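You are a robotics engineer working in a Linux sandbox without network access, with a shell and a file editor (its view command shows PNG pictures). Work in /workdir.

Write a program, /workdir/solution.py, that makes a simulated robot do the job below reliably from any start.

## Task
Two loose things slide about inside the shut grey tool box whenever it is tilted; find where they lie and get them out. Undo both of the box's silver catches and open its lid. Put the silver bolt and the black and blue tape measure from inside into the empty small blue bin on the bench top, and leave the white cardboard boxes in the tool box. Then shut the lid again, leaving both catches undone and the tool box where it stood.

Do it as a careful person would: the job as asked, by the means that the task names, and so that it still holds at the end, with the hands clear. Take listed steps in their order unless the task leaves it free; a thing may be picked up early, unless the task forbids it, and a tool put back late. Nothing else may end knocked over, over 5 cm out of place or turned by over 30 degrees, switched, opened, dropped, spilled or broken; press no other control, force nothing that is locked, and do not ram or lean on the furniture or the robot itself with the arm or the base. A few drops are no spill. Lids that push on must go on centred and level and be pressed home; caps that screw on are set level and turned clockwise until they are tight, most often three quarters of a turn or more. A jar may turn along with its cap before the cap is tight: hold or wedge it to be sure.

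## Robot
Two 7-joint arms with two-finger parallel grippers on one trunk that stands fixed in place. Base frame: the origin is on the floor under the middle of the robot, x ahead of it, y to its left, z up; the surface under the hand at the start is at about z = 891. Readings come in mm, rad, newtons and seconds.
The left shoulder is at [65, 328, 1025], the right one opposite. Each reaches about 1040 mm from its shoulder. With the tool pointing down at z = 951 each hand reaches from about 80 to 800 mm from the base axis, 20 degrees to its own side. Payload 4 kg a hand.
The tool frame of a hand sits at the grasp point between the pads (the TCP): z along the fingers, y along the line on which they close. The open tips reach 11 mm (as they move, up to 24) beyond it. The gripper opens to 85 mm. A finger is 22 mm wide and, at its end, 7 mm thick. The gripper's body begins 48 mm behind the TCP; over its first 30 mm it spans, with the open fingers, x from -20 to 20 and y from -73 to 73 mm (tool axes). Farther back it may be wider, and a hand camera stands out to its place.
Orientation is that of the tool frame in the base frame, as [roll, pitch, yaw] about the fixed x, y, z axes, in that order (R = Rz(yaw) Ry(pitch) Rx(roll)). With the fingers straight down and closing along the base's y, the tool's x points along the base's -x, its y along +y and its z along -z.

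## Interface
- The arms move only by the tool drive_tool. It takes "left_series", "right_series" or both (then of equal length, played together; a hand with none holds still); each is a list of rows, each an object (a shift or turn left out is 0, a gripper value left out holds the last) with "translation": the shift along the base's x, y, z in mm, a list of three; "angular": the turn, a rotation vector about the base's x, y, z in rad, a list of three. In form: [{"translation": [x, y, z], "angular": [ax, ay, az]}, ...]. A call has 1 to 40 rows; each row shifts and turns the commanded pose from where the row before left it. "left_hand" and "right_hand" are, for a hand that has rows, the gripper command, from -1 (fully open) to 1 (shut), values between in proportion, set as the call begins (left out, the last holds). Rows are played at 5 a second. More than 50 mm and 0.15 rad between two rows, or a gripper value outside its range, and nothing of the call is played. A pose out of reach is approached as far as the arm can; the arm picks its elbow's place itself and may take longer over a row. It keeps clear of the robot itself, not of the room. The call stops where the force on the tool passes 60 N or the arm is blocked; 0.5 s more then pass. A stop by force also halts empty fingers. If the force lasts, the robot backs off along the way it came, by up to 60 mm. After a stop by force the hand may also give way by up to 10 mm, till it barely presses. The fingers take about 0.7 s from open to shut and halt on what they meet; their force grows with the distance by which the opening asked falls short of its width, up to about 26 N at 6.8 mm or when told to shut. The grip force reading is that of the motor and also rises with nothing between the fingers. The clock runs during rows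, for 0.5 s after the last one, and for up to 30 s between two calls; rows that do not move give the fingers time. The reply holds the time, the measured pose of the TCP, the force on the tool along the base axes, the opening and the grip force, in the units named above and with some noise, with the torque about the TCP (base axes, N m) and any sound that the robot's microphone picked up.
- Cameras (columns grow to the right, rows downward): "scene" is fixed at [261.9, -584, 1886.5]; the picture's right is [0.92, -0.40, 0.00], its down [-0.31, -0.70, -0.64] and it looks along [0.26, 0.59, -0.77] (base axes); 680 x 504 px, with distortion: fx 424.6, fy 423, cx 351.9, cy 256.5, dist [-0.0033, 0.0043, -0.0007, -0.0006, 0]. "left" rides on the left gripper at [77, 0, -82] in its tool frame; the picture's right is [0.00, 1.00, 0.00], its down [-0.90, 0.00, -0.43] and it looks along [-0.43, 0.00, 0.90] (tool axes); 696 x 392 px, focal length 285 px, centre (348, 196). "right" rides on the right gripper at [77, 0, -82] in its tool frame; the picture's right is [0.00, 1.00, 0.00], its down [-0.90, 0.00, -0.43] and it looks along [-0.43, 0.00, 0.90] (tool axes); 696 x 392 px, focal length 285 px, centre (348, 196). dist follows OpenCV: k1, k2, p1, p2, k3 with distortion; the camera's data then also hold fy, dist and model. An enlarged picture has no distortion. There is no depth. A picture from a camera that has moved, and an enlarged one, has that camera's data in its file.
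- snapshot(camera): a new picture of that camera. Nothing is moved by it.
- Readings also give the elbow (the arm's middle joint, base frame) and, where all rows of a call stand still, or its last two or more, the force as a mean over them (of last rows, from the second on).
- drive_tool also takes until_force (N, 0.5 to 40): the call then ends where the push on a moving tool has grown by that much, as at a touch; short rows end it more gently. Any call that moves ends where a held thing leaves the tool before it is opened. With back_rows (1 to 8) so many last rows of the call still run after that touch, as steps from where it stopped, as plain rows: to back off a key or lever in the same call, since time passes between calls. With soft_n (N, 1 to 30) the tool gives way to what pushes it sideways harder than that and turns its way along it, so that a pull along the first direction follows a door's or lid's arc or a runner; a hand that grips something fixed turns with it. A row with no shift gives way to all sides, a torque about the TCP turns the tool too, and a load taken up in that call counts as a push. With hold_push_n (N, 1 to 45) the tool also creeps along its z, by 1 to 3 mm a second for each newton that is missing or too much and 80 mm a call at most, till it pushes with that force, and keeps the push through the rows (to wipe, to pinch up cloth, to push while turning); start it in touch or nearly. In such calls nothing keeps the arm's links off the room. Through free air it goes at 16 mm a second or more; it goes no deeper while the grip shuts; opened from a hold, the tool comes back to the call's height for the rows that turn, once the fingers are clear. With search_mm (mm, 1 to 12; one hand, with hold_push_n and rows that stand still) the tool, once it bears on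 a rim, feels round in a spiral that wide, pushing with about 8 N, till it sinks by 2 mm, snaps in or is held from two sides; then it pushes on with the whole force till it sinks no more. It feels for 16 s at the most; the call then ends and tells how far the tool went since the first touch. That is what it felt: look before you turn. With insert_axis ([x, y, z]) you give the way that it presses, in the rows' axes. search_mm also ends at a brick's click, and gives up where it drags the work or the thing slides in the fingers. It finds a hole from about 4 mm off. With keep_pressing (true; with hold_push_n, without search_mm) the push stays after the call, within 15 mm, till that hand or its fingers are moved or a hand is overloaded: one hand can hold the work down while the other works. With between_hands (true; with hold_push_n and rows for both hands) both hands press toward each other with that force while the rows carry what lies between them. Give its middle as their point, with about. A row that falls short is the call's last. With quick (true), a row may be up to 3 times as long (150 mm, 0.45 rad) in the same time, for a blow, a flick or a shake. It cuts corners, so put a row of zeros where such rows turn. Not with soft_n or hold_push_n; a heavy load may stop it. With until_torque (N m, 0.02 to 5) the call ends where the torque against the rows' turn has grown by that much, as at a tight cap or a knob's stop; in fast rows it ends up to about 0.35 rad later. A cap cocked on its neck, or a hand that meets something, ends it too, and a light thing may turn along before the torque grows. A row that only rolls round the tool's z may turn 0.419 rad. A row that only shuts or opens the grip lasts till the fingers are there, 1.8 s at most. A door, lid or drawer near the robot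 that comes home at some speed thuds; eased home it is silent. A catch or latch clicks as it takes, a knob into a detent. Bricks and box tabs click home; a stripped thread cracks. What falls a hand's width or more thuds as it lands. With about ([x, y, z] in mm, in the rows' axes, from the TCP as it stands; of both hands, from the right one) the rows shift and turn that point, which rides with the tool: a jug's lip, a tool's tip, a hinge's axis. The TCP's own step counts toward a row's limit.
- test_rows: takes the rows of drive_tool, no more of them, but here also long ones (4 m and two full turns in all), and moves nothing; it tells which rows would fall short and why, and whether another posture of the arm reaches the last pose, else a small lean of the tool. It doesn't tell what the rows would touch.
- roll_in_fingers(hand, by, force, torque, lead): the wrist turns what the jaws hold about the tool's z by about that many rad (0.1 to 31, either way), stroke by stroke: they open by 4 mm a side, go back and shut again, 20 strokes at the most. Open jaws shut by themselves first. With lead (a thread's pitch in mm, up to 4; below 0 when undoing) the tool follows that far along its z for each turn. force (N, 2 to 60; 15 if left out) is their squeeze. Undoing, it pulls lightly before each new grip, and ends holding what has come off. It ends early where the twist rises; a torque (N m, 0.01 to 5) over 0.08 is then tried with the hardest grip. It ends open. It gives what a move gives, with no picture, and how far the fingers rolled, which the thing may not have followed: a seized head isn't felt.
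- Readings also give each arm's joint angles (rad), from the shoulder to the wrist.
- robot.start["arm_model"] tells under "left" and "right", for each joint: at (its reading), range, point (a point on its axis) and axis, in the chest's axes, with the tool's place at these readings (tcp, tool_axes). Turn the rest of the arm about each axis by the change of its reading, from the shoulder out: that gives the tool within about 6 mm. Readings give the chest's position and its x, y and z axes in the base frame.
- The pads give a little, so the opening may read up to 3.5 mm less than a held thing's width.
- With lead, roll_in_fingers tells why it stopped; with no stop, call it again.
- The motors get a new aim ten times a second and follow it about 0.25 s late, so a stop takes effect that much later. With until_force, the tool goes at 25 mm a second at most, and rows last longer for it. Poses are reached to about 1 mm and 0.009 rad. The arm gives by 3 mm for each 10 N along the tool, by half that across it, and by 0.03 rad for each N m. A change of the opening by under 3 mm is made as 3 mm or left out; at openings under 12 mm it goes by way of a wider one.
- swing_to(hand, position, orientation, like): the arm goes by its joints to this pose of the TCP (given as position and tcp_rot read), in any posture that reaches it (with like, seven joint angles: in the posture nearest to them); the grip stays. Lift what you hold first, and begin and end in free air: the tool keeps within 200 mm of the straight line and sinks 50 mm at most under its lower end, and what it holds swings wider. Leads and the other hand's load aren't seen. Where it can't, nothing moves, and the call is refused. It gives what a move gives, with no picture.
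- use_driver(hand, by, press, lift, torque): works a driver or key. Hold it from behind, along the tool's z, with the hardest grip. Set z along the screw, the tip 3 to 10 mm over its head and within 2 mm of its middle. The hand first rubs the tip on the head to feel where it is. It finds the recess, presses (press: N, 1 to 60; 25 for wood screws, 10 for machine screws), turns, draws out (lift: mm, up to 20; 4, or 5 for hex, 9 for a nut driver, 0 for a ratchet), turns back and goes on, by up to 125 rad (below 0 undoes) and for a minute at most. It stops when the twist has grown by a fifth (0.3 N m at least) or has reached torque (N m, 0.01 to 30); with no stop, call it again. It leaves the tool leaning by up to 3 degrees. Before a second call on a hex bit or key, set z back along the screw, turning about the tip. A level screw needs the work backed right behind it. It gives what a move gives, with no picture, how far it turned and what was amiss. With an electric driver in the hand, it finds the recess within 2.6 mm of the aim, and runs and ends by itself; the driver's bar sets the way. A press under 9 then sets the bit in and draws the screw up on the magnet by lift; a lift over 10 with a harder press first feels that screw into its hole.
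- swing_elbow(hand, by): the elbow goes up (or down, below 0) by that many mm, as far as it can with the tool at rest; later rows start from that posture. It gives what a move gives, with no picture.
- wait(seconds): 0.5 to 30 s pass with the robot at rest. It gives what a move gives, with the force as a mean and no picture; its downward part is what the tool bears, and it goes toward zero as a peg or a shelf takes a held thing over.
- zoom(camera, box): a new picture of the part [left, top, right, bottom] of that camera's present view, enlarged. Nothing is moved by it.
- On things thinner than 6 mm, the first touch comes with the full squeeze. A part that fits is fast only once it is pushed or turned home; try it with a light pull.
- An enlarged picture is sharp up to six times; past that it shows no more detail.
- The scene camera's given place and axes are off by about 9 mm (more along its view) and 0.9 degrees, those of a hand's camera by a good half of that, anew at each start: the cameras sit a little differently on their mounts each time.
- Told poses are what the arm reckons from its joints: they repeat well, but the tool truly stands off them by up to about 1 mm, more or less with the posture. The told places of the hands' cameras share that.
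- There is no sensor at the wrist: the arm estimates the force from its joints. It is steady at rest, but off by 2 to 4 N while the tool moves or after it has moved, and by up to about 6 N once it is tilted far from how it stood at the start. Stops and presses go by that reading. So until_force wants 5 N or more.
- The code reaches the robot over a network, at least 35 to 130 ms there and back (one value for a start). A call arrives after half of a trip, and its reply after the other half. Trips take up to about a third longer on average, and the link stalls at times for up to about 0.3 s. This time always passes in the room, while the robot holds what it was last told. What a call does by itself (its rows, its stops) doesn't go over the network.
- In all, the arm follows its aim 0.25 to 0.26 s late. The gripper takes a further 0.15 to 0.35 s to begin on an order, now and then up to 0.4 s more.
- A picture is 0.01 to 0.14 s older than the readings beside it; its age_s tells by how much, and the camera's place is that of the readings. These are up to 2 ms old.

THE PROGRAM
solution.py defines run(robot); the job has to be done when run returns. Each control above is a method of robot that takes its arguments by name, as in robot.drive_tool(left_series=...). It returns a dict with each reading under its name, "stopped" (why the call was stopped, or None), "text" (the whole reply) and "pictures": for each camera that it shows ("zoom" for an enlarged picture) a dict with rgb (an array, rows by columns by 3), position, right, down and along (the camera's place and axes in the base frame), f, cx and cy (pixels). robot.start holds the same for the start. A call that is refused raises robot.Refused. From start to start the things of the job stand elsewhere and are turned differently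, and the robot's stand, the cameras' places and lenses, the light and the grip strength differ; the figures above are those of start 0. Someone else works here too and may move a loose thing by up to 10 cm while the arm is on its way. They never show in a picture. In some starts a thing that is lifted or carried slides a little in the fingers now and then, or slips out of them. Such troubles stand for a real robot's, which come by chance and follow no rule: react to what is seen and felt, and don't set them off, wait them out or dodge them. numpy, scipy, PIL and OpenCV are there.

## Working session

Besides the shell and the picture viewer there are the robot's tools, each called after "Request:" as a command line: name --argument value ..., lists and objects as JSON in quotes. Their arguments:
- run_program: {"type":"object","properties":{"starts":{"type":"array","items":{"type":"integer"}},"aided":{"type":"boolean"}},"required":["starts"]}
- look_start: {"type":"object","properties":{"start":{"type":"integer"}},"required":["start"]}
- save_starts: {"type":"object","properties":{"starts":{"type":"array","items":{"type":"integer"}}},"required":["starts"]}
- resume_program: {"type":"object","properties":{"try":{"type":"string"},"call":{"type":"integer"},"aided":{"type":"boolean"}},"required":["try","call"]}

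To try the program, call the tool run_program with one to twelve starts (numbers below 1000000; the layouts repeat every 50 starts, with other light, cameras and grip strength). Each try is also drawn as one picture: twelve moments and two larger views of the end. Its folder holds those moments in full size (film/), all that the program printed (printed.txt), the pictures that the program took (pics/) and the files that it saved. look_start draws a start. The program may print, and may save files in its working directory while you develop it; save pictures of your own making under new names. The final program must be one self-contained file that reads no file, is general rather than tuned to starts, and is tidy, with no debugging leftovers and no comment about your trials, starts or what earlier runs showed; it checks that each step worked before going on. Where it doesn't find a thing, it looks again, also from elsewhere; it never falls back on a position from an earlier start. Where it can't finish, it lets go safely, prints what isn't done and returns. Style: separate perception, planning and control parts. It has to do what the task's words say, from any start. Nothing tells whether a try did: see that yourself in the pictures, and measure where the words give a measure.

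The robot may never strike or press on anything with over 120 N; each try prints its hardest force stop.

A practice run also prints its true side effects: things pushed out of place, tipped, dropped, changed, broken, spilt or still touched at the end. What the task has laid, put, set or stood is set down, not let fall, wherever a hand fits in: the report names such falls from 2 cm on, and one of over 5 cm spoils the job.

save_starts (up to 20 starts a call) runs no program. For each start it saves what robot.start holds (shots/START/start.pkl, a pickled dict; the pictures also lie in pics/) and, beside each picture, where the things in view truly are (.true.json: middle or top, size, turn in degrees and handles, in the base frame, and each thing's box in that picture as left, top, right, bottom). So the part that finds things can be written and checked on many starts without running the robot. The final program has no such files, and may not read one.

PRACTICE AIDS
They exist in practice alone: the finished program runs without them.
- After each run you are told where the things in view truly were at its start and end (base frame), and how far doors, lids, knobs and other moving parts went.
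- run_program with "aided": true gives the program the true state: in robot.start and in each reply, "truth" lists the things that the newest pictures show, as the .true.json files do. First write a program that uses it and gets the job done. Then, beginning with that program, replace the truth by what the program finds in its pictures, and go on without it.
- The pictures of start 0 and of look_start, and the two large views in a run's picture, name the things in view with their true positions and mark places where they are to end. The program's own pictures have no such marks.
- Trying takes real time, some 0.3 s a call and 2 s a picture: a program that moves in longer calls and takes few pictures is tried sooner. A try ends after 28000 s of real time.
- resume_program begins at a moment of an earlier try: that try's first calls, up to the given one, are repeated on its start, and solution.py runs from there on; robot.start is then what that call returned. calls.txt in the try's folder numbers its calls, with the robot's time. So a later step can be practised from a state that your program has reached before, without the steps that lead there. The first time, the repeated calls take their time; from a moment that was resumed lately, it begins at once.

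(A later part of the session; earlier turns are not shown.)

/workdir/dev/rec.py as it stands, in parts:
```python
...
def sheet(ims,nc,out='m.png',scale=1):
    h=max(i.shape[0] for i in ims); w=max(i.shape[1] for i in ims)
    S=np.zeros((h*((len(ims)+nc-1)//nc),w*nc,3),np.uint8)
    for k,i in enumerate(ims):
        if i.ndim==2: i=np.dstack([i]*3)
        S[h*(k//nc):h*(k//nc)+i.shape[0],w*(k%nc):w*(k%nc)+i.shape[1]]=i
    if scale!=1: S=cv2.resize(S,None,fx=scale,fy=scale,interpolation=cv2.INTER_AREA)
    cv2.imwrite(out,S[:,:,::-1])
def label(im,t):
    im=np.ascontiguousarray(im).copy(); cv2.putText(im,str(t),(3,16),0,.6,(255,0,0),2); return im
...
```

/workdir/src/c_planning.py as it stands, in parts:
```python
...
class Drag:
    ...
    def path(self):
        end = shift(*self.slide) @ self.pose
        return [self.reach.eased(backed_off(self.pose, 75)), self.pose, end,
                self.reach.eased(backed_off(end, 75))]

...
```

```bash
cd /workdir && cat src/d_control.py
```

```text
# ======================================================================================
# Control: the arms
# ======================================================================================

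class Trouble(Exception):
    """A step did not work."""


class Impasse(Trouble):
    """A step cannot work as things stand."""


def needed(plan, reason):
    if plan is None:
        raise Trouble(reason)
    return plan


class Arm:
    """One arm with its gripper and camera. It keeps the commanded pose, from which rows count."""

    def __init__(self, robot, hand):
        self.robot, self.hand = robot, hand
        self._read(robot.start)
        self.aim = self.pose
        self.reach = Reach(robot.start, hand)
        self.camera = Camera(robot.start["pictures"][hand], self.pose)
        self.grasp = None

    def _read(self, reply):
        self.pose = shift(*reply[f"{self.hand}_position"])
        self.pose[:3, :3] = Rotation.from_euler("xyz", reply[f"{self.hand}_tcp_rot"]).as_matrix()
        self.gap = reply[f"{self.hand}_finger_gap"]
        self.elbow_height = reply[f"{self.hand}_elbow"][2]

    def _rows(self, path):
        steps = map(step_between, [self.aim] + path, path)
        return [{"translation": move.tolist(), "angular": rotation.tolist()}
                for move, rotation in steps]

    def _drive(self, path, **options):
        reply = self.robot.drive_tool(**{f"{self.hand}_series": self._rows(path) + [{}]}, **options)
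        self._read(reply)
        goal = path[-1] if path else self.aim
        distance, angle = apart(self.pose, goal)
        arrived = not reply["stopped"] and distance < 7 and angle < 3
        self.aim = goal if arrived else self.pose
        return arrived

    def follow(self, path, step=32.0, **options):
        """Moves through the poses; tells whether the tool got to the last one."""
        path = subdivide([self.aim] + path, step, 7.0)
        for first in range(0, len(path), 39):
            arrived = self._drive(path[first:first + 39], **options)
            if self.grasp and not self.holds(self.grasp):
                raise Trouble(f"the {self.grasp.name} slipped out of the fingers")
            if not arrived:
                return False
        return True

    def is_at(self, pose):
        return is_near(self.aim, pose, 6, 2)

    def can_follow(self, path):
        rows = self._rows(path[::-(len(path) // 40 + 1)][::-1])
        reply = self.robot.test_rows(**{f"{self.hand}_series": rows})
        return f"{self.hand} hand would fall short" not in reply

    def swing(self, pose):
        """Goes to the pose by the joints, into the posture with the elbow up, if it can."""
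        angles = Rotation.from_matrix(pose[:3, :3]).as_euler("xyz")
        with suppress(self.robot.Refused):
            self._read(self.robot.swing_to(hand=self.hand, position=place_of(pose).tolist(),
                                           orientation=angles.tolist(),
                                           like=self.reach.posture(pose).tolist()))
            self.aim = self.pose

    def correct_drift(self):
        """In free air, takes the elbow back up to where the plans leave room for it, and the aim
        back to the tool, from which a press may have shifted it."""
        sag = self.reach.elbow(self.pose)[2] - self.elbow_height
        if sag > 10:
            self._read(self.robot.swing_elbow(hand=self.hand, by=float(sag + 20)))
        note("drift", np.round(apart(self.aim, self.pose), 1))
        if not is_near(self.aim, self.pose, 3, 1):
            self.aim = self.pose

    def set_gap(self, gap):
        self._drive([], **{f"{self.hand}_hand": float(np.clip(1 - 2 * gap / FULL_GAP, -1, 1))})

    def holds(self, grasp):
        return 0.6 * grasp.width < self.gap < grasp.width + 12

    def picture(self):
        return self.robot.snapshot(camera=self.hand)["pictures"][self.hand]

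    def look(self):
        load = [self.grasp.load.corners()] if self.grasp else []
        return View(self.picture(), self.camera, hand_hulls(self.gap) + load)


# ======================================================================================
# Control: the job
# ======================================================================================

@dataclass
class Step:
    """A step of the job: how to see whether it is done, how to do it, how often to try, and
    whether it can wait till after the next step if it does not work."""
    name: str
    is_done: Callable
    act: Callable
    tries: int = 4
    can_wait: bool = False


class Job:
    TOUCH = 8.0                              # newtons at which a guarded move ends

    def __init__(self, robot):
        self.robot = robot
        self.arms = [Arm(robot, hand) for hand in ("left", "right")]
        self.main = self.active = self.arms[0]
        self.world = World()
        self.box_at_first = None
        self.leads = {side: itertools.cycle((0, 4, -4, 15, 28)) for side in ToolBox.CATCH_SIDES}

    def steps(self):
        catches = [Step(f"undo the {side} catch", partial(self.is_undone, side),
                        partial(self.undo_catch, side), tries=6) for side in ToolBox.CATCH_SIDES]
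        things = [Step(f"put the {name} into the bin", partial(self.is_in_bin, name),
                       partial(self.move, name), tries=14, can_wait=name == BOLT)
                  for name in (BOLT, TAPE)]
        return [Step("find the tool box and the bin", self.is_surveyed, self.survey, tries=2),
                *catches,
                Step("open the lid", self.is_open, partial(self.swing_lid, ToolBox.LID_OPEN)),
                *things,
                Step("shut the lid", self.is_shut, partial(self.swing_lid, 0.0)),
                *[replace(step, name=f"see that the {side} catch is still undone")
                  for side, step in zip(ToolBox.CATCH_SIDES, catches)]]

    def carry_out(self, step):
        """Acts until a fresh look shows that the step is done."""
        reason = "it did not take effect"
        for tries_left in range(step.tries, -1, -1):
            try:
                if step.is_done():
                    return
                if tries_left:
                    step.act()
            except (Trouble, self.robot.Refused) as trouble:
                print(f"While trying to {step.name}: {trouble}.")
                self.let_go()
                if isinstance(trouble, Impasse) and str(trouble) == reason:
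                    break
                reason = str(trouble)
        raise Trouble(reason)

    # Getting about

    def route(self, arm, goal):
        """A clear path to the goal, by way of a perch if there is no direct one."""
        plan = partial(plan_route, arm.reach, spheres=laden(arm.gap, arm.grasp),
                       obstacles=self.world.obstacles(but=arm.grasp and arm.grasp.name))
        perch, reason = arm.reach.perch(0), f"there is no clear way for the {arm.hand} hand"
        return (plan(arm.aim, goal)
                or needed(plan(arm.aim, perch), reason) + needed(plan(perch, goal), reason))

    def unwind(self, arm, perch):
        """Takes the hand up to a perch, where the arm has room to get into its usual posture."""
        arm.follow(self.route(arm, perch))
        if arm.pose[2, 3] > perch[2, 3] - 50:
            arm.swing(perch)
        if not arm.is_at(perch):
            raise Trouble(f"the {arm.hand} hand did not get up and out of the way")

    def travel(self, arm, goal, then=()):
        """Takes the hand to the goal, in a posture from which it can go on as given."""
        if arm.is_at(goal):
            return
        perch = arm.reach.perch_toward(place_of(goal))
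        if arm.is_at(arm.reach.parking()):
            arm.swing(perch)
        path = self.route(arm, goal)
        if not arm.can_follow(path + list(then)):
            self.unwind(arm, perch)
            path = self.route(arm, goal)
        aloft, descent = split_at_descent(path)
        if arm.follow(aloft):
            arm.correct_drift()
            if arm.follow(descent, until_force=2 * self.TOUCH) or arm.is_at(goal):
                return
        raise Trouble(f"the {arm.hand} hand did not get to where it was sent")

    def activate(self, arm):
        """Parks the other arm, so that this one has the bench to itself."""
        for other in self.arms:
            if other is not arm and not other.is_at(other.reach.parking()):
                self.unwind(other, other.reach.parking())
        self.active = arm

    def arms_in_turn(self):
        return sorted(self.arms, key=lambda arm: arm is not self.active)

    def withdraw(self):
        self.let_go()
        self.travel(self.active, self.active.reach.perch(0))

    # Looking

    def watcher(self, place):
        """The arm to look at a place with: the one at work, unless the place is far from it."""
        return min(self.arms_in_turn(), key=lambda arm: max(800, arm.reach.span_to(place)))

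    def look_from(self, arm, pose):
        self.activate(arm)
        self.travel(arm, needed(pose, f"the {arm.hand} hand has no room to look from"))
        return arm.look()

    def look_at(self, arm, target, distance, heading, pitch):
        pose = plan_view(arm.reach, target, distance, heading, pitch, self.world.obstacles())
        return self.look_from(arm, pose)

    def survey(self):
        """Finds the tool box and the bins from high up, and how the cameras sit on the hands."""
        world = self.world
        pictures = {arm: [arm.picture()] for arm in self.arms}
        for arm in self.arms:
            arm.follow([shift(z=max(0.0, BENCH_TOP + 380 - arm.aim[2, 3])) @ arm.aim])
        for heading in (0, 40, -30):
            for arm in self.arms[::1 if heading >= 0 else -1]:
                for pose in (arm.reach.lookout(heading), arm.reach.perch(heading)):
                    arm.swing(pose)
                    pictures[arm].append(arm.picture())
            if not all([calibrate(arm.camera, pictures[arm], arm.gap) for arm in self.arms]):
                continue
            views = [View(picture, arm.camera, hand_hulls(arm.gap))
                     for arm in self.arms for picture in pictures[arm][1:]]
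            parts = [survey_for(kind, views) for kind in (ToolBox, Bin, Crate)]
            world.box, world.bin, world.crate = parts
            if all(parts):
                break
        needed(world.box and world.bin, "the pictures do not show both of them")
        self.main = min(self.arms, key=lambda arm: arm.reach.span_to(place_of(world.box.frame)))
        views.append(self.inspect_box())
        for arm in self.arms:
            own = [view for view in views if view.camera is arm.camera]
            fit(world.box if arm is self.main else world.bin, own, NARROW, tuned=arm.camera)
        self.box_at_first = world.box

    def inspect_box(self):
        """Finds the tool box and its lid anew, from the front; returns the view that showed it."""
        box = self.world.box
        target, pitch = ((-90, 0, 130), 38) if box.lid_angle < 60 else ((25, 0, 110), 26)
        for distance, askew in ((310, 0), (440, 0), (400, -30), (400, 30)):
            view = self.look_at(self.main, apply(box.frame, target), distance,
                                heading_of(box.frame) + askew, pitch)
            found = track(box, view, lid_play=1.0, roaming=True) or track_lid(box, view)
            if found and apart(found.frame, box.frame)[0] < 30:
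                self.world.move_vessel("box", found)
                return view
            box = found or box
        raise Trouble("the pictures do not show the tool box")

    def inspect_bin(self, arm):
        """Finds the small bin anew, from above."""
        frame = self.world.bin.frame
        heading = heading_of(frame) + np.copysign(90, frame[:3, 1] @ arm.aim[:3, 0])
        target = apply(frame, (0, 0, Bin.HEIGHT)) + apply(turn(Z, heading), (45, 0, 0))
        for distance, pitch in ((310, 22), (450, 22), (420, 40)):
            view = self.look_at(arm, target, distance, heading, pitch)
            found = track(self.world.bin, view, roaming=True)
            if found:
                return self.world.move_vessel("bin", found)
        raise Trouble("the pictures do not show the bin")

    def take_stock(self):
        """Looks at what lies in the open tool box."""
        world, view = self.world, self.inspect_box()
        world.cartons = find_cartons(view, world.box)
        world.things = {name: thing for name, thing in world.things.items()
                        if not world.box.holds(place_of(thing.pose))}
        for name in (TAPE, BOLT):
            thing = world.things.get(name) or find_thing(view, world, name, world.box.floor())
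            if thing:
                world.things[name] = thing

    def look_for(self, name, arm, place, heading):
        """The thing, if it is near the place; or None. Unless it is just where it was thought
        to be, looks from two sides have to agree, since a glare can pass for it in one."""
        world, expected = self.world, self.world.things.get(name)
        for _ in range(3):
            pose = plan_close_view(arm.reach, place, heading, world.obstacles(but=name), arm.aim)
            view = self.look_from(arm, pose)
            thing = find_thing(view, world, name, world.area_around(place, 115))
            if not thing:
                break
            if expected and apart(thing.pose, expected.pose)[0] < 15:
                world.things[name] = thing
                return thing
            expected, place = thing, place_of(thing.pose)
        world.vain_looks[name] += 1
        return None

    def find(self, name):
        """Looks for a thing where it was last, then wherever else it can have got to."""
        world = self.world
        last = world.things.get(name)
        if last is None or world.box.holds(place_of(last.pose)):
            self.take_stock()
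            if name in world.things:
                return world.things[name]
        self.inspect_bin(self.watcher(place_of(world.bin.frame)))
        for place in places_to_search(world, place_of(last.pose if last else world.box.frame)):
            arm = self.watcher(place)
            with suppress(Trouble):
                if self.look_for(name, arm, place, heading_of(arm.aim)):
                    return world.things[name]
        raise Impasse(f"the pictures do not show the {name}")

    def is_surveyed(self):
        return self.box_at_first is not None

    def is_undone(self, side):
        view = self.inspect_box()
        self.world.catches[side] = catch_angle(self.world.box, side, view)
        return self.world.catches[side] >= 40

    def is_open(self):
        self.inspect_box()
        return self.world.box.lid_angle > 92

    def is_shut(self):
        self.inspect_box()
        return self.world.box.lid_angle < 1.0

    def is_in_bin(self, name):
        return self.world.bin.holds(place_of(self.find(name).pose))

    # Working the catches and the lid

    def swing_part(self, plan, width, lead):
        """Pinches a part of the box by its sides, leads it along its arc, and lets it go."""
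        arm, opening = self.main, min(FULL_GAP, width + 22)
        arc = needed(plan(self.world.box), "it is out of reach")
        arm.set_gap(opening)
        self.travel(arm, backed_off(arc[0]), arc)
        box = track(self.world.box, arm.look())
        self.world.box = needed(box, "the tool box is not where it was")
        arc = needed(plan(self.world.box), "it is out of reach")
        if apart(backed_off(arc[0]), arm.aim)[0] > 25:
            raise Trouble("the tool box is not where it was")
        try:
            if not arm.follow([backed_off(arc[0]), arc[0]], until_force=self.TOUCH + 2):
                raise Trouble("the fingers met something on their way in")
            arm.set_gap(width - 4.5)
            if abs(arm.gap - width) > 2.4:
                raise Trouble(f"the fingers shut to {arm.gap:.0f} mm instead of {width:.0f}")
            if not lead(arc):
                raise Trouble("the hand did not get to the end of the arc")
        finally:
            arm.set_gap(opening)
            arm.follow([backed_off(arm.aim)])

    def undo_catch(self, side):
        """After a pinch that failed, the fingers try farther along the arc, or less far."""
        start = self.world.catches[side] + next(self.leads[side])
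        self.swing_part(lambda box: plan_catch(self.main.reach, box, side, start),
                        ToolBox.CATCH_WIDTH, self.main.follow)

    def lead_lid(self, arc):
        """Both ends of the arc are taken slowly and end at a resistance, and so is all of it after
        a stop. A lid that does not get to the end is led back, so that it does not fall."""
        def progress():
            return np.argmin([apart(pose, arm.pose)[0] for pose in arc])

        arm = self.main
        if arm.follow(arc[1:3], until_force=20):
            arm.follow(arc[3:-3])
            arm.follow(arc[progress() + 1:], step=2.0, until_force=12)
        if progress() >= max(1, len(arc) - 3):
            return True
        arm.follow(arc[progress()::-1], until_force=20)
        return False

    def swing_lid(self, end):
        world, arm = self.world, self.main
        try:
            self.swing_part(lambda box: plan_lid(arm.reach, box, end),
                            ToolBox.TAB_WIDTH, self.lead_lid)
            world.box = replace(world.box, lid_angle=end)
        finally:
            if arm.pose[2, 3] > BENCH_TOP + ToolBox.TOP + 45:
                world.box = track_lid(world.box, arm.look()) or world.box

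    # Moving the loose things

    def move(self, name):
        """Takes a thing a stage nearer to the bin, after a close look by the arm that does so."""
        world, viewpoints = self.world, {}
        while True:
            arms = {arm.reach: arm for arm in self.arms_in_turn()}
            plan = plan_transfer(arms, world, name) or plan_drag(arms, world, name)
            place = place_of(world.things[name].pose)
            arm = arms[plan.reach] if plan else self.watcher(place)
            if arm in viewpoints:
                break
            heading = heading_of(plan.pose if plan else arm.aim)
            needed(self.look_for(name, arm, place, heading), f"the {name} is not where it was")
            viewpoints[arm] = arm.aim
        if plan is None:
            raise Impasse(f"no hand can get at the {name}")
        self.activate(arm)
        if isinstance(plan, Drag):
            return self.drag(arm, plan, world.things[name])
        self.pick_up(arm, plan.grasp, viewpoints[arm])
        self.set_down(arm, plan.to_bin)

    def drag(self, arm, drag, thing):
        """The thing may or may not come along, so it is then looked for halfway."""
        above, *rest = drag.path()
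        self.world.misses.append(drag.pose)
        arm.set_gap(0)
        self.travel(arm, above, rest)
        arm.follow([backed_off(drag.pose, -10 * drag.presses)], until_force=self.TOUCH - 2)
        if apart(arm.pose, drag.pose)[0] < 15:
            end = shift(*drag.slide) @ arm.aim
            if drag.presses:
                arm.follow([arm.aim] * 4 + [end], step=8.0,
                           hold_push_n=self.TOUCH, insert_axis=[0, 0, -1])
            else:
                arm.follow([end], until_force=self.TOUCH)
            thing.pose = shift(*drag.slide / 2) @ thing.pose
        arm.follow([arm.reach.eased(backed_off(arm.aim, 75))])

    def pick_up(self, arm, grasp, viewpoint):
        """A thing that cannot be made out from just above is checked from the viewpoint again."""
        world, name = self.world, grasp.name
        arm.set_gap(grasp.opening)
        self.travel(arm, grasp.above, [grasp.pose])
        if not is_still_there(arm.look(), world, name):
            self.travel(arm, viewpoint)
            if not is_still_there(arm.look(), world, name):
                raise Trouble(f"the {name} is not where it was")
            self.travel(arm, grasp.above, [grasp.pose])
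        arm.follow([grasp.pose], until_force=self.TOUCH)
        arrived = apart(arm.pose, grasp.pose)[0] < 5
        if arrived:
            arm.set_gap(0)
        if not (arrived and arm.holds(grasp)):
            world.misses.append(grasp.pose)
            arm.set_gap(grasp.opening)
            arm.follow([grasp.above])
            raise Trouble(f"the fingers did not get hold of the {name}" if arrived else
                          f"the hand met something on its way to the {name}")
        arm.grasp, obstacles = grasp, world.obstacles(but=name)
        path = [plan_lift(arm.reach, grasp, obstacles)]
        if world.box.holds(place_of(world.things[name].pose)):
            spheres = laden(arm.gap, grasp)
            path += plan_way_out(arm.reach, world.box, path[0], spheres, obstacles) or []
        arm.follow(path)

    def hover(self, arm, to_bin):
        """Carries the held thing over a free spot in the bin, or else on the bench; returns the
        way down to it."""
        world, name = self.world, arm.grasp.name
        for spots in [spots_in(world.bin)] * to_bin + [spots_between(world)]:
            goal, _ = plan_set_down(arm.reach, arm.grasp, spots, world.obstacles(but=name))
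            if goal is not None:
                way = way_down(arm.reach, goal)
                self.travel(arm, way[0], way[1:])
                return way
        raise Trouble(f"there is no room to set the {name} down")

    def set_down(self, arm, to_bin):
        """Lowers the held thing onto the floor of the bin, or else onto the bench, and frees it."""
        for attempt in range(3):
            way = self.hover(arm, to_bin)
            if to_bin:
                found = attempt == 0 and track(self.world.bin, arm.look(), least=0.75)
                if found:
                    self.world.move_vessel("bin", found)
                else:
                    self.inspect_bin(arm)
                way = self.hover(arm, to_bin)
            arm.follow(way[1:], until_force=self.TOUCH)
            if apart(arm.pose, way[-1])[0] < 15 + 8 * attempt:
                return self.release(arm)
            arm.follow([way[0]])
        raise Trouble(f"the {arm.grasp.name} met something on its way down")

    def release(self, arm):
        """Opens the fingers; the thing is taken to lie under them until it has been seen again."""
        grasp, arm.grasp = arm.grasp, None
        arm.set_gap(release_gap(grasp))
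        held = arm.pose @ grasp.load.pose
        height = self.world.ground(place_of(held)) + grasp.load.half[2]
        lying = planar(*place_of(held)[:2], heading_of(held), height)
        self.world.things[grasp.name] = Block(lying, grasp.load.half)

    def let_go(self):
        """Frees the working hand of what it may hold, without letting it fall."""
        arm = self.active
        with suppress(Trouble):
            if arm.grasp and arm.holds(arm.grasp):
                self.set_down(arm, to_bin=False)
        with suppress(Trouble):
            if arm.grasp and arm.holds(arm.grasp):
                arm.follow([shift(z=BENCH_TOP - arm.aim[2, 3]) @ arm.aim], until_force=self.TOUCH)
        if arm.grasp:
            self.release(arm)


def run(robot):
    job = Job(robot)
    steps = job.steps()
    while steps:
        try:
            job.carry_out(steps[0])
            steps.pop(0)
        except (Trouble, robot.Refused) as trouble:
            if not steps[0].can_wait:
                print(f"Stopped: {trouble}. Not done: {'; '.join(step.name for step in steps)}.")
                break
            steps.insert(1, replace(steps.pop(0), can_wait=False))
    else:
        distance, angle = apart(job.box_at_first.frame, job.world.box.frame)
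        print(f"All steps are done. The tool box stands {distance:.0f} mm and {angle:.0f} degrees "
              "from where it stood.")
    try:
        job.withdraw()
    except (Trouble, robot.Refused) as trouble:
        print(f"Not done: draw the hand back ({trouble}).")
```

```bash
cd /workdir && cat dev/build.sh && cat dev/shim.py && cat dev/lg.sh && dev/build.sh && ls runs/036_start720/pics | wc -l && sed -n 60,140p runs/036_start720/calls.txt | cut -c1-170
```

```text
#!/bin/bash
# build.sh [final]
cd /workdir
if [ "$1" = final ]; then cat src/a_geometry.py src/b_perception.py src/c_planning.py src/d_control.py | grep -v '^ *note(' > solution.py
else cat src/a_geometry.py src/b_perception.py src/c_planning.py src/d_control.py $1 dev/shim.py > solution.py; fi
python3 -m py_compile solution.py && wc -l solution.py; rm -rf __pycache__


# ---------------- development shim: logs calls and keeps pictures ----------------
import pickle as _pk, sys as _sys, time as _time
_LOG = [None]
def note(*a):
    if _LOG[0] is None: _LOG[0] = open('log.txt', 'w')
    print(*a, file=_LOG[0], flush=True)
class _Spy:
    def __init__(s, r):
        s.r = r; s.start = r.start; s.Refused = r.Refused; s.last = dict(r.start); s.n = 0; s.rec = []
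        s.rec.append(('start', {}, r.start, ''))
    def __getattr__(s, name):
        def call(**k):
            f = _sys._getframe(1); st = []
            while f and f.f_code.co_name != 'run':
                if not f.f_code.co_name.startswith(('_', '<')): st.append(f.f_code.co_name)
                f = f.f_back
            where = '/'.join(st[::-1]); s.n += 1
            try: rep = getattr(s.r, name)(**k)
            except s.r.Refused as e:
                note(s.n, where, name, 'REFUSED', e); raise
            s.last.update({a: b for a, b in rep.items() if a not in ('pictures', 'truth')})
            h = k.get('hand') or ('left' if 'left_series' in k else 'right' if 'right_series' in k else None)
            if name in ('snapshot', 'zoom'):
                s.rec.append((name, k, {**s.last, **rep, 'n': s.n}, where))
                note(s.n, where, k, [(t['name'][:9], t['centre'], t.get('yaw'), t.get('tilt')) for t in rep.get('truth', []) if t['name'] in ('bolt', 'tape measure', 'small storage bin')] or '')
            elif name == 'test_rows':
                if 'every row' not in rep['text']: note(s.n, where, rep['text'][:250])
            elif h:
                extra = [l for l in rep['text'].split('\n') if not l.startswith(('left_', 'right_', 'chest', 'clock')) and 'joints allow' not in l]
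                note(s.n, where, h[0], 't', rep['clock'], rep[h + '_position'], 'F', rep[h + '_ft_force'], 'gap', rep[h + '_finger_gap'], rep[h + '_finger_force'], 'q', [round(q, 2) for q in rep[h + '_joint angles']], extra or '')
            return rep
        return call
_run = run
def run(robot):
    spy = _Spy(robot)
    try: _run(spy)
    finally: _pk.dump(spy.rec, open('rec.pkl', 'wb'))
#!/bin/bash
# lg.sh run from to [width]
awk -v a=$2 -v b=$3 '$1+0>0{n=$1+0} n>=a && n<=b' $1/log.txt | sed "s/\([0-9]\)\.[0-9]\([],]\)/\1\2/g; s/ q \[[^]]*\]//; s/{'camera': //; s/; the commanded pose.*//; s/[']//g; s/carry_out.//; s/(small sto[^)]*),\?//; s/look_at.//; s/look.picture/PIC/;s/travel.follow/TRAVEL/" | cut -c1-${4:-170}
2046 solution.py
274
60 112.1 s test_rows
61 113.9 s drive_tool
62 115.4 s swing_elbow
63 118.1 s drive_tool
64 118.2 s snapshot
65 121.0 s drive_tool
66 122.2 s drive_tool
67 124.2 s drive_tool
68 130.6 s drive_tool
69 135.0 s drive_tool
70 136.2 s drive_tool
71 137.3 s drive_tool
72 137.4 s snapshot
73 137.9 s test_rows
74 140.7 s drive_tool
75 142.1 s swing_elbow
76 142.3 s snapshot
77 142.4 s snapshot
78 147.2 s test_rows
79 151.4 s drive_tool
80 152.9 s swing_elbow
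81 154.9 s drive_tool
82 155.0 s snapshot
83 159.2 s drive_tool
84 159.3 s test_rows
85 160.9 s drive_tool
86 162.4 s swing_elbow
87 168.5 s drive_tool
88 168.6 s snapshot
89 172.6 s drive_tool
90 174.0 s drive_tool
91 177.8 s drive_tool
92 178.0 s test_rows
93 180.6 s drive_tool
94 182.5 s swing_elbow
95 185.1 s drive_tool
96 192.7 s drive_tool
97 194.3 s drive_tool
98 203.0 s drive_tool
99 210.0 s swing_to
100 214.0 s swing_to
101 214.2 s test_rows
102 218.1 s drive_tool
103 218.2 s snapshot
104 218.5 s test_rows
105 221.5 s drive_tool
106 223.6 s drive_tool
107 223.7 s snapshot
108 225.3 s test_rows
109 228.2 s drive_tool
110 230.5 s drive_tool
111 230.6 s snapshot
112 233.2 s drive_tool
113 233.3 s test_rows
114 235.3 s drive_tool
115 241.4 s drive_tool
116 241.5 s snapshot
117 245.5 s drive_tool
118 247.4 s drive_tool
119 248.8 s drive_tool
120 249.0 s test_rows
121 250.6 s drive_tool
122 251.7 s drive_tool
123 251.8 s test_rows
124 254.6 s drive_tool
125 254.7 s snapshot
126 255.0 s test_rows
127 258.0 s drive_tool
128 260.6 s drive_tool
129 260.7 s snapshot
130 261.3 s test_rows
131 263.3 s drive_tool
132 266.0 s drive_tool
133 266.1 s snapshot
134 266.7 s test_rows
135 268.7 s drive_tool
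136 271.7 s drive_tool
137 271.8 s snapshot
138 272.4 s test_rows
139 274.4 s drive_tool
140 277.4 s drive_tool
```

Request:
run_program --starts '[720,770]' --aided true

```text
start 720: the program ran to its end; ended at 506 s after 236 calls; force stops 0; side effects: none; picture: runs/037_start720/film.png
truly, at the start (base frame, mm): left tool box catch middle [477.0, 208.0, 1009.0], turned to 0.0 degrees (shut 0.0, open 80.0); right tool box catch middle [632.0, 52.0, 1009.0], turned to 0.0 degrees (shut 0.0, open 80.0); tool box lid middle [635.0, 210.0, 1057.0], turned to -0.0 degrees (shut 0.0, open 105.0); small storage bin middle [789.0, -242.0, 966.0], turned -128.0 degrees; tool box middle [639.0, 215.0, 954.0], turned -45.0 degrees
truly, at the end (base frame, mm): left tool box catch middle [466.0, 198.0, 979.0], turned to 80.0 degrees (shut 0.0, open 80.0); right tool box catch middle [622.0, 42.0, 979.0], turned to 80.0 degrees (shut 0.0, open 80.0); tool box lid middle [635.0, 211.0, 1057.0], turned to -0.0 degrees (shut 0.0, open 105.0); bolt middle [768.0, -225.0, 901.0], turned 147.0 degrees; small storage bin middle [789.0, -242.0, 966.0], turned -128.0 degrees; tape measure middle [838.0, -279.0, 928.0], turned -37.0 degrees
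truly, parts that move: left tool box catch turns from 0 (shut) to 80 (open) degrees: 0 at the start, 0 to 80 on the way, 80 at the end; right tool box catch turns from 0 (shut) to 80 (open) degrees: 0 at the start, 0 to 80 on the way, 80 at the end; tool box lid turns from 0 (shut) to 105 (open) degrees: -0 at the start, -0 to 105 on the way, -0 at the end
While trying to put the bolt into the bin: the bolt slipped out of the fingers.
While trying to put the bolt into the bin: the bolt slipped out of the fingers.
All steps are done. The tool box stands 0 mm and 1 degrees from where it stood.

start 770: the program ran to its end; ended at 415 s after 199 calls; force stops 0; side effects: none; picture: runs/037_start770/film.png
truly, at the start (base frame, mm): left tool box catch middle [477.0, 208.0, 1009.0], turned to 0.0 degrees (shut 0.0, open 80.0); right tool box catch middle [632.0, 52.0, 1009.0], turned to 0.0 degrees (shut 0.0, open 80.0); tool box lid middle [635.0, 210.0, 1057.0], turned to -0.0 degrees (shut 0.0, open 105.0); small storage bin middle [789.0, -242.0, 966.0], turned -128.0 degrees; tool box middle [639.0, 215.0, 954.0], turned -45.0 degrees
truly, at the end (base frame, mm): left tool box catch middle [466.0, 198.0, 979.0], turned to 80.0 degrees (shut 0.0, open 80.0); right tool box catch middle [621.0, 42.0, 979.0], turned to 80.0 degrees (shut 0.0, open 80.0); tool box lid middle [635.0, 210.0, 1057.0], turned to -0.0 degrees (shut 0.0, open 105.0); bolt middle [779.0, -235.0, 904.0], turned -38.0 degrees; small storage bin middle [789.0, -242.0, 966.0], turned -128.0 degrees; tape measure middle [841.0, -281.0, 928.0], turned -38.0 degrees
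truly, parts that move: left tool box catch turns from 0 (shut) to 80 (open) degrees: 0 at the start, 0 to 80 on the way, 80 at the end; right tool box catch turns from 0 (shut) to 80 (open) degrees: 0 at the start, 0 to 80 on the way, 80 at the end; tool box lid turns from 0 (shut) to 105 (open) degrees: -0 at the start, -0 to 105 on the way, -0 at the end
All steps are done. The tool box stands 1 mm and 0 degrees from where it stood.
```

```bash
cd /workdir && ls runs/036_start720/pics | tr '\n' ' ' | cut -c1-2500; echo; ls runs/036_start720 runs/036_start720/film; awk '$2>700 && $2<900' runs/036_start720/calls.txt | tr '\n' ';' | cut -c1-3000; cat dev/t_plan.py; cat dev/rec.py
```

```text
000_left.json 000_left.png 000_right.json 000_right.png 000_scene.json 000_scene.png 001_left.json 001_left.png 002_right.json 002_right.png 007_left.json 007_left.png 009_left.json 009_left.png 012_right.json 012_right.png 014_right.json 014_right.png 017_left.json 017_left.png 019_left.json 019_left.png 021_right.json 021_right.png 024_right.json 024_right.png 032_left.json 032_left.png 033_left.json 033_left.png 039_left.json 039_left.png 051_left.json 051_left.png 052_left.json 052_left.png 059_left.json 059_left.png 071_left.json 071_left.png 072_left.json 072_left.png 079_left.json 079_left.png 089_left.json 089_left.png 094_left.json 094_left.png 095_left.json 095_left.png 101_left.json 101_left.png 109_left.json 109_left.png 128_right.json 128_right.png 132_right.json 132_right.png 137_right.json 137_right.png 143_right.json 143_right.png 153_right.json 153_right.png 157_right.json 157_right.png 161_right.json 161_right.png 166_right.json 166_right.png 170_right.json 170_right.png 175_right.json 175_right.png 179_right.json 179_right.png 183_right.json 183_right.png 188_right.json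 188_right.png 192_right.json 192_right.png 196_right.json 196_right.png 201_right.json 201_right.png 205_right.json 205_right.png 213_left.json 213_left.png 218_left.json 218_left.png 222_left.json 222_left.png 227_left.json 227_left.png 231_left.json 231_left.png 235_left.json 235_left.png 243_right.json 243_right.png 251_left.json 251_left.png 259_right.json 259_right.png 267_left.json 267_left.png 271_left.json 271_left.png 275_left.json 275_left.png 282_right.json 282_right.png 286_right.json 286_right.png 290_right.json 290_right.png 294_right.json 294_right.png 299_right.json 299_right.png 303_right.json 303_right.png 307_right.json 307_right.png 311_right.json 311_right.png 316_right.json 316_right.png 320_right.json 320_right.png 324_right.json 324_right.png 328_right.json 328_right.png 333_right.json 333_right.png 340_left.json 340_left.png 344_left.json 344_left.png 349_left.json 349_left.png 353_left.json 353_left.png 357_left.json 357_left.png 361_left.json 361_left.png 369_right.json 369_right.png 376_left.json 376_left.png 384_right.json 384_right.png 391_left.json 391_left.png 396_left.json 396_left.png 400_left.json 400_left.png 404_left.json 404_left.png 408_left.json 408_left.png 420_left.json 420_left.png 424_left.json 424_left.png 430_left.json 430_left.png 446_right.json 446_right.png 450_right.json 450_right.png 455_right.json 455_right.png 465_right

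runs/036_start720:
calls.txt
film
film.png
pics
printed.txt
solution.py

runs/036_start720/film:
00_0s.png
01_72s.png
02_109s.png
03_178s.png
04_284s.png
05_401s.png
06_617s.png
07_812s.png
08_1006s.png
09_1247s.png
10_1461s.png
11_1730s.png
336 704.4 s drive_tool;337 706.9 s drive_tool;338 707.0 s snapshot;339 714.2 s drive_tool;340 717.5 s swing_to;341 720.8 s swing_to;342 720.9 s test_rows;343 724.3 s drive_tool;344 727.3 s drive_tool;345 727.4 s snapshot;346 728.0 s test_rows;347 730.0 s drive_tool;348 732.7 s drive_tool;349 732.8 s snapshot;350 733.4 s test_rows;351 735.4 s drive_tool;352 738.1 s drive_tool;353 738.2 s snapshot;354 738.7 s test_rows;355 742.9 s drive_tool;356 744.2 s swing_elbow;357 744.3 s snapshot;358 748.5 s test_rows;359 750.3 s drive_tool;360 751.8 s drive_tool;361 751.9 s snapshot;362 755.9 s drive_tool;363 756.0 s test_rows;364 757.8 s drive_tool;365 759.1 s swing_elbow;366 762.5 s drive_tool;367 766.6 s drive_tool;368 769.6 s drive_tool;369 771.0 s drive_tool;370 771.1 s test_rows;371 773.9 s drive_tool;372 773.9 s snapshot;373 777.3 s test_rows;374 781.1 s drive_tool;375 782.5 s drive_tool;376 782.5 s snapshot;377 786.1 s drive_tool;378 786.2 s test_rows;379 788.0 s drive_tool;380 789.3 s swing_elbow;381 794.8 s drive_tool;382 794.9 s snapshot;383 799.1 s drive_tool;384 800.6 s drive_tool;385 804.5 s drive_tool;386 804.7 s test_rows;387 809.4 s drive_tool;388 811.9 s drive_tool;389 819.5 s drive_tool;390 821.3 s drive_tool;391 830.0 s drive_tool;392 831.0 s drive_tool;393 835.3 s swing_to;394 839.2 s swing_to;395 839.4 s test_rows;396 843.4 s drive_tool;397 843.5 s snapshot;398 843.7 s test_rows;399 846.5 s drive_tool;400 848.9 s drive_tool;401 849.0 s snapshot;402 852.0 s test_rows;403 857.6 s drive_tool;404 859.9 s drive_tool;405 860.0 s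 snapshot;406 863.9 s drive_tool;407 864.0 s test_rows;408 866.0 s drive_tool;409 870.1 s drive_tool;410 874.3 s drive_tool;411 877.3 s drive_tool;412 878.7 s drive_tool;413 878.8 s test_rows;414 883.1 s drive_tool;415 883.2 s snapshot;416 883.5 s test_rows;417 886.1 s drive_tool;418 888.6 s drive_tool;419 888.6 s snapshot;420 889.4 s test_rows;421 891.4 s drive_tool;422 893.5 s drive_tool;423 893.5 s snapshot;424 896.6 s test_rows;
exec(open('dev/pl.py').read())
import json
def layout(n):
    st=pickle.load(open(f'shots/{n}/start.pkl','rb')); w=World()
    for f in glob.glob(f'shots/{n}/pics/*.true.json'):
        T=json.load(open(f)); T=T if isinstance(T,list) else T['things']
        stub_update(w,{'truth':T})
    w.crate=Crate(w.box.frame@planar(272,-570,92)); w.box.lid_angle=105
    f=w.box.frame
    w.cartons=[Block(f@planar(4,-136,0,30),CARTON_HALF),Block(f@planar(0,136,0,30),CARTON_HALF)]
    w.things={BOLT:Block(f@planar(0,-50,-90,12.5),BOLT_LYING),TAPE:Block(f@planar(0,42,90,37.5),TAPE_UPRIGHT)}
    return w,[Reach(st,h) for h in('left','right')]
def desc(w,R,t):
    if t is None: return 'NONE'
    tilt=np.degrees(np.arccos(-t.pose[2,2]))
    if isinstance(t,Drag): return f"{'LR'[R.index(t.reach)]} drag{'P' if getattr(t,'presses',1) else 'S'} t{tilt:.0f} {(t.slide@w.box.frame[:3,:3])[:2].round()}"
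    g=t.grasp
    o=f"{'LR'[R.index(t.reach)]} c{g.cost:.0f} t{tilt:.0f}"
    if w.box.holds(place_of(w.things[g.name].pose)):
        ob=w.obstacles(but=g.name); l=plan_lift(t.reach,g,ob); p=plan_way_out(t.reach,w.box,l,laden(g.width,g),ob)
        goal,_=plan_set_down(t.reach,g,spots_in(w.bin) if t.to_bin else spots_between(w),ob)
        o+=' NOWAY' if p is None else '' if plan_route(t.reach,p[-1],way_down(t.reach,goal)[0],laden(g.width,g),ob) else ' STUCK'
    return o+('' if t.to_bin else ' bench')
def chain(w,R,name,act=0):
    out=[]
    for k in range(5):
        rs=[R[act],R[1-act]]; t=plan_transfer(rs,w,name) or plan_drag(rs,w,name); out.append(desc(w,R,t))
        if t is None: return out,False,act
        act=R.index(t.reach)
        if isinstance(t,Drag): w.things[name].pose=shift(*t.slide)@w.things[name].pose; continue
        goal,_=plan_set_down(t.reach,t.grasp,spots_in(w.bin) if t.to_bin else spots_between(w),w.obstacles(but=name)); h=goal@t.grasp.load.pose
        w.things[name]=Block(planar(*place_of(h)[:2],heading_of(h),w.ground(place_of(h))+t.grasp.load.half[2]),t.grasp.load.half)
        if t.to_bin: return out,True,act
    return out,False,act
def one(n):
    w,R=layout(n); t=time.time(); a,ok,act=chain(w,R,BOLT); b,ok2,_=chain(w,R,TAPE,act)
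    return f"{n} {'' if ok and ok2 else 'FAIL'} {' > '.join(a)} | {' > '.join(b)} {time.time()-t:.0f}s"
if __name__=='__main__':
    from multiprocessing import Pool
    cv2.setNumThreads(1)
    with Pool(2) as p:
        for o in p.imap(one,range(50)): print(o,end=' ## ')
import pickle,sys,numpy as np,cv2
def recs(run): return pickle.load(open(run+'/rec.pkl','rb'))
def sheet(ims,nc,out='m.png',scale=1):
    h=max(i.shape[0] for i in ims); w=max(i.shape[1] for i in ims)
    S=np.zeros((h*((len(ims)+nc-1)//nc),w*nc,3),np.uint8)
    for k,i in enumerate(ims):
        if i.ndim==2: i=np.dstack([i]*3)
        S[h*(k//nc):h*(k//nc)+i.shape[0],w*(k%nc):w*(k%nc)+i.shape[1]]=i
    if scale!=1: S=cv2.resize(S,None,fx=scale,fy=scale,interpolation=cv2.INTER_AREA)
    cv2.imwrite(out,S[:,:,::-1])
def label(im,t):
    im=np.ascontiguousarray(im).copy(); cv2.putText(im,str(t),(3,16),0,.6,(255,0,0),2); return im
if __name__=='__main__':
    ns=list(map(int,sys.argv[4:])); ims=[]
    for name,k,r,where in recs(sys.argv[1])[1:]:
        if (not ns and k['camera']!='scene') or r['n'] in ns: ims.append(label(list(r['pictures'].values())[0]['rgb'],f"{r['n']} {where}"))
    sheet(ims,int(sys.argv[2]),scale=float(sys.argv[3]))
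```

```bash
cd /workdir && cat src/a_geometry.py
```

```text
"""Empty the bolt and the tape measure from the tool box into the small blue bin.

The file has four parts: geometry (frames and the shapes of the things), perception (pictures
to poses), planning (poses to paths) and control (paths to calls of the robot, and the job).
Lengths are in mm and angles in degrees, unless a name says otherwise. Poses are 4 x 4 matrices.
"""
import itertools
from collections import Counter
from contextlib import suppress
from dataclasses import dataclass, field, replace
from functools import partial
from typing import Callable

import cv2
import numpy as np
from scipy import optimize
from scipy.spatial.transform import Rotation


# ======================================================================================
# Geometry
# ======================================================================================

X, Y, Z = np.eye(3)


def shift(x=0.0, y=0.0, z=0.0):
    pose = np.eye(4)
    pose[:3, 3] = x, y, z
    return pose


def spin(rotation_vector):
    pose = np.eye(4)
    pose[:3, :3] = cv2.Rodrigues(np.asarray(rotation_vector, float))[0]
    return pose


def turn(axis, angle):
    return spin(axis * np.radians(angle))


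def planar(x, y, heading, z=0.0):
    return shift(x, y, z) @ turn(Z, heading)


def about(point, rotation):
    """The given rotation, made about a point."""
    return shift(*point) @ rotation @ shift(*-np.asarray(point))


def inverse(pose):
    return np.linalg.inv(pose)


def apply(pose, points):
    return np.asarray(points, float) @ pose[:3, :3].T + pose[:3, 3]


def place_of(pose):
    return pose[:3, 3]


def heading_of(pose):
    return np.degrees(np.arctan2(pose[1, 0], pose[0, 0]))


def unit(vector):
    return vector / np.linalg.norm(vector, axis=-1, keepdims=True)


def step_between(a, b):
    """The shift and the rotation vector (rad), in base axes, that lead from pose a to pose b."""
    return place_of(b) - place_of(a), Rotation.from_matrix(b[:3, :3] @ a[:3, :3].T).as_rotvec()


def apart(a, b):
    """The distance and the angle between two poses."""
    move, rotation = step_between(a, b)
    return np.linalg.norm(move), np.degrees(np.linalg.norm(rotation))


def is_near(a, b, distance, angle):
    return np.all(np.less(apart(a, b), (distance, angle)))


def subdivide(poses, step, angle):
    """The poses after the first one, with enough poses in between to keep the steps small."""
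    path = []
    for a, b in zip(poses, poses[1:]):
        move, rotation = step_between(a, b)
        count = int(np.ceil(max(1.0, *np.divide(apart(a, b), (step, angle))) - 1e-6))
        for part in np.arange(1, count + 1) / count:
            path.append(shift(*move * part) @ about(place_of(a), spin(rotation * part)) @ a)
    return path


@dataclass
class Block:
    """A cuboid: the pose of its middle and its half sizes."""
    pose: np.ndarray
    half: np.ndarray

    @classmethod
    def spanning(cls, frame, xs, ys, zs):
        spans = np.array([xs, ys, zs], float)
        return cls(frame @ shift(*spans.mean(axis=1)), np.ptp(spans, axis=1) / 2)

    def corners(self):
        return apply(self.pose, self.half * list(itertools.product((-1, 1), repeat=3)))

    def spheres(self):
        """The lower half of the block as spheres: their centres and their radii."""
        grid = np.array(list(itertools.product((-1, -0.5, 0, 0.5, 1), (-1, 0, 1), (-1, 0))))
        return apply(self.pose, grid * (self.half - 6)), np.full(len(grid), 6.0)

    def distance(self, points):
        """Signed distance of the points from the surface."""
        excess = np.abs((points - place_of(self.pose)) @ self.pose[:3, :3]) - self.half
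        outside = np.linalg.norm(np.maximum(excess, 0), axis=-1)
        return outside + np.minimum(excess.max(axis=-1), 0)

    def hides(self, eye, points, margin):
        """Whether the block, grown by the margin, lies between the eye and each of the points."""
        enters, leaves = 0.0, 1.0
        for axis, half in zip(self.pose[:3, :3].T, self.half + margin):
            start, slope = (eye - place_of(self.pose)) @ axis, points @ axis - eye @ axis + 1e-9
            middle, reach = -start / slope, half / np.abs(slope)
            enters, leaves = np.maximum(enters, middle - reach), np.minimum(leaves, middle + reach)
        return enters < leaves


def hidden(points, eye, blocks, margin):
    """Which of the points lie behind a block. What lies against its foot is still seen whole."""
    nearer = points + 22 * unit(eye - points)
    return np.any([block.hides(eye, nearer, margin) for block in blocks], axis=0)


BENCH_TOP = 891.0


@dataclass
class ToolBox:
    """The tool box. Its frame is under its middle, on the bench: x to the hinge, y to the left."""
    frame: np.ndarray
    lid_angle: float = 0.0

    DEPTH, WIDTH = 105.0, 200.0          # half sizes
    FLOOR, RIM, TOP = 4.0, 124.0, 174.0
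    WALL = 3.0
    HINGE = (107.0, 0.0, 124.0)
    HANDLE = ((-9.0, 9.0), (-71.0, 71.0), (194.0, 208.0))
    TAB_WIDTH, TAB_GRIP = 70.0, (-119.0, 0.0, 132.0)
    AJAR, LID_OPEN, LID_STOP = 8.0, 99.0, 105.0
    CATCH_SIDES = {"left": 110.0, "right": -110.0}
    CATCH_WIDTH, CATCH_PIVOT, CATCH_GRIP = 36.0, (-106.0, 0.0, 94.0), (-118.5, 0.0, 140.0)
    CATCH_PLATE = ((-120.0, -117.0), (-18.0, 18.0), (89.0, 147.0))
    CATCH_OPEN = 78.0
    APRON = 195.0                        # how far the work place reaches in front of the box

    def lid_frame(self, angle):
        """The frame of the box, as the lid has carried it along."""
        return self.frame @ about(self.HINGE, turn(Y, angle))

    def catch_frame(self, side, angle):
        swing = about(self.CATCH_PIVOT, turn(Y, -angle))
        return self.frame @ shift(y=self.CATCH_SIDES[side]) @ swing

    def walls(self):
        depth, width, height = self.DEPTH, self.WIDTH, (0, self.RIM)
        return [Block.spanning(self.frame, *spans, height) for s in (-1, 1) for spans in (
            ((s * depth, s * (depth - self.WALL)), (-width, width)),
            ((-depth, depth), (s * width, s * (width - self.WALL))))]

    def lid(self):
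        frame = self.lid_frame(self.lid_angle)
        outline = (-self.DEPTH, self.DEPTH), (-self.WIDTH, self.WIDTH)
        return [Block.spanning(frame, *outline, (self.RIM, self.TOP)),
                Block.spanning(frame, *self.HANDLE)]

    def blocks(self):
        """The room that the box takes, with all the room in which its catches swing."""
        catches = [Block.spanning(self.catch_frame(side, 0), (-160, -105), (-18, 18), (80, 145))
                   for side in self.CATCH_SIDES]
        return self.walls() + self.lid() + catches

    def floor(self):
        return self.frame @ shift(z=self.FLOOR), self.DEPTH - 10, self.WIDTH - 10

    def off_limits(self):
        """A slab that covers all that is in front of the work place."""
        return Block.spanning(self.frame, (-1000, -self.DEPTH - self.APRON), (-1500, 1500), (0, 30))

    def holds(self, point):
        x, y, _ = np.abs(apply(inverse(self.frame), point))
        return x < self.DEPTH and y < self.WIDTH


@dataclass
class Bin:
    """The small blue bin. Its frame is under its middle, on the bench, with y along it."""
    frame: np.ndarray

    DEPTH, WIDTH = 100.0, 150.0          # half sizes of the rim
    HEIGHT, FLOOR = 150.0, 4.0
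    LIP, COLLAR, TAPER = 13.0, 40.0, 4.8

    def blocks(self):
        """The four sloping walls, and the collar that stands out from each of them."""
        blocks = []
        for heading in (0, 90, 180, 270):
            out, along = (self.WIDTH, self.DEPTH) if heading % 180 else (self.DEPTH, self.WIDTH)
            frame = self.frame @ turn(Z, heading) @ shift(out, 0, self.HEIGHT) @ turn(Y, self.TAPER)
            wall = (-self.LIP, 4 - self.LIP), (1.5 * self.LIP - along, along - 1.5 * self.LIP)
            blocks += [Block.spanning(frame, (-self.LIP, 0), (-along, along), (-self.COLLAR, 0)),
                       Block.spanning(frame, *wall, (-self.HEIGHT, 0))]
        return blocks

    def holds(self, point):
        x, y, z = np.abs(apply(inverse(self.frame), point))
        inset = self.LIP + max(0.0, self.HEIGHT - z) * np.tan(np.radians(self.TAPER))
        return x < self.DEPTH - inset and y < self.WIDTH - inset


class Crate(Bin):
    """The large blue bin, which is only in the way."""

    DEPTH, WIDTH, HEIGHT = 200.0, 300.0, 320.0
    LIP, COLLAR = 20.0, 60.0


BOLT, TAPE = "bolt", "tape measure"
BOLT_LYING = np.array([29.0, 9.5, 8.5])
BOLT_UPRIGHT = np.array([8.5, 8.5, 29.0])
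BOLT_SHANK, BOLT_HEAD = 10.0, -25.0          # the shank's width, and where the head is along it
TAPE_UPRIGHT = np.array([36.0, 16.0, 33.5])
TAPE_FLAT = np.array([36.0, 33.5, 16.0])
CARTON_HALF = np.array([36.0, 56.0, 26.0])


@dataclass
class World:
    """What is known of the work place. Loose things are blocks, kept under their names.
    Misses are the poses in which a hand has tried in vain to get hold of them, and the looks
    that did not show them are counted."""
    box: ToolBox = None
    bin: Bin = None
    crate: Crate = None
    catches: dict = field(default_factory=dict)
    cartons: list = field(default_factory=list)
    things: dict = field(default_factory=dict)
    misses: list = field(default_factory=list)
    vain_looks: Counter = field(default_factory=Counter)

    def fixtures(self):
        parts = filter(None, (self.box, self.bin, self.crate))
        return [block for part in parts for block in part.blocks()]

    def obstacles(self, but=None):
        others = [thing for name, thing in self.things.items() if name != but]
        return self.fixtures() + self.cartons + others

    def bounds(self, name):
        """The blocks beyond which the thing of that name is neither looked for nor slid."""
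        return self.obstacles(but=name) + [self.box.off_limits()]

    def ground(self, point):
        """The height of the surface under the point."""
        for vessel in (self.box, self.bin):
            if vessel and vessel.holds(point):
                return BENCH_TOP + vessel.FLOOR
        return BENCH_TOP

    def is_untried(self, pose):
        return not any(is_near(pose, miss, 15, 25) for miss in self.misses)

    def area_around(self, point, half):
        return shift(point[0], point[1], self.ground(point)), half, half

    def move_vessel(self, which, found):
        """Takes the box or the bin as it was found; what lay in it has gone along."""
        before = getattr(self, which)
        for block in self.cartons + list(self.things.values()):
            if before.holds(place_of(block.pose)) and apart(before.frame, found.frame)[0] > 8:
                block.pose = found.frame @ inverse(before.frame) @ block.pose
        setattr(self, which, found)


FULL_GAP = 85.0
PAD_HALF_WIDTH = 11.0
CAMERA_PLACE = np.array([77.0, 0.0, -82.0])


def tip_length(gap):
    """How far the finger tips reach beyond the TCP: they swing forward as they shut."""
    return np.sqrt(57.15 ** 2 - (gap / 2 - 5.5) ** 2) - 32.6


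def pointing(heading, pitch, lean=0.0):
    """A tool that points down, its camera toward the heading; pitch lifts the fingers that way."""
    return turn(Z, heading) @ turn(X, lean) @ turn(Y, -pitch) @ turn(X, 180)


def hand_spheres(gap):
    """The hand as spheres in the tool frame: their centres and their radii."""
    g, tip = gap / 2, tip_length(gap)
    knuckle = [np.interp(gap, (10, 45, 85), course) for course in ((57, 61, 63), (-66, -73, -88))]
    rods = [((0, -22, -70), (0, 22, -70), 20),               # palm
            ((0, 0, -110), (0, 0, -270), 42),                # wrist
            ((0, -15, -310), (0, 15, -310), 50),
            ((80, 0, -98), (72, 0, -104), 21),               # camera
            ((58, -33, -155), (58, 33, -155), 18),
            ((-45, 0, -100), (-45, 0, -106), 21)]            # plug
    for s, t in itertools.product((-1, 1), repeat=2):
        rods += [((7.5 * t, s * (g + 3.5), tip - 3.5), (7.5 * t, s * (g + 3.5), tip - 38), 3.5),
                 ((2.5 * t, s * (g + 3.5), tip - 3.5), (2.5 * t, s * (g + 3.5), tip - 8), 3.5),
                 ((4 * t, s * (g + 8), tip - 13), (4 * t, s * (g + 8), tip - 40), 6.5),
                 ((10 * t, s * (g + 9), tip - 47), (7 * t, s * (g + 24), tip - 50), 9),
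                 ((7 * t, s * (g + 24), tip - 50), (7 * t, s * knuckle[0], knuckle[1]), 8),
                 ((12 * t, s * (g + 8), tip - 47), (12 * t, 13 * s, -78), 8)]
    centres, radii = [], []
    for a, b, radius in rods:
        count = int(np.linalg.norm(np.subtract(a, b)) / (1.4 * radius)) + 2
        centres.append(np.linspace(a, b, count))
        radii += [radius] * count
    return np.concatenate(centres), np.array(radii, float)


SHUT_HAND = hand_spheres(0)


def hand_hulls(gap):
    """The hand as convex bodies, each a set of points in the tool frame, with room to spare."""
    ball = unit(np.array([way for way in itertools.product((-1, 0, 1), repeat=3) if any(way)]))
    return [centre + (radius + 3) * ball for centre, radius in zip(*hand_spheres(gap))]
```

```bash
cd /workdir && cat > dev/pics.py <<'E'
import sys,glob,os,cv2,numpy as np
sys.path.insert(0,'dev')
from rec import sheet,label
run,nc,sc,a,b=sys.argv[1],int(sys.argv[2]),float(sys.argv[3]),int(sys.argv[4]),int(sys.argv[5])
fs=[f for f in sorted(glob.glob(f'runs/{run}/pics/*.png')) if a<=int(os.path.basename(f).split('_')[0])<=b]
sheet([label(cv2.imread(f)[:,:,::-1],os.path.basename(f)) for f in fs],nc,scale=sc); print(len(fs))
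E
python3 dev/pics.py 036_start720 4 0.6 404 530
```

```text
20
```

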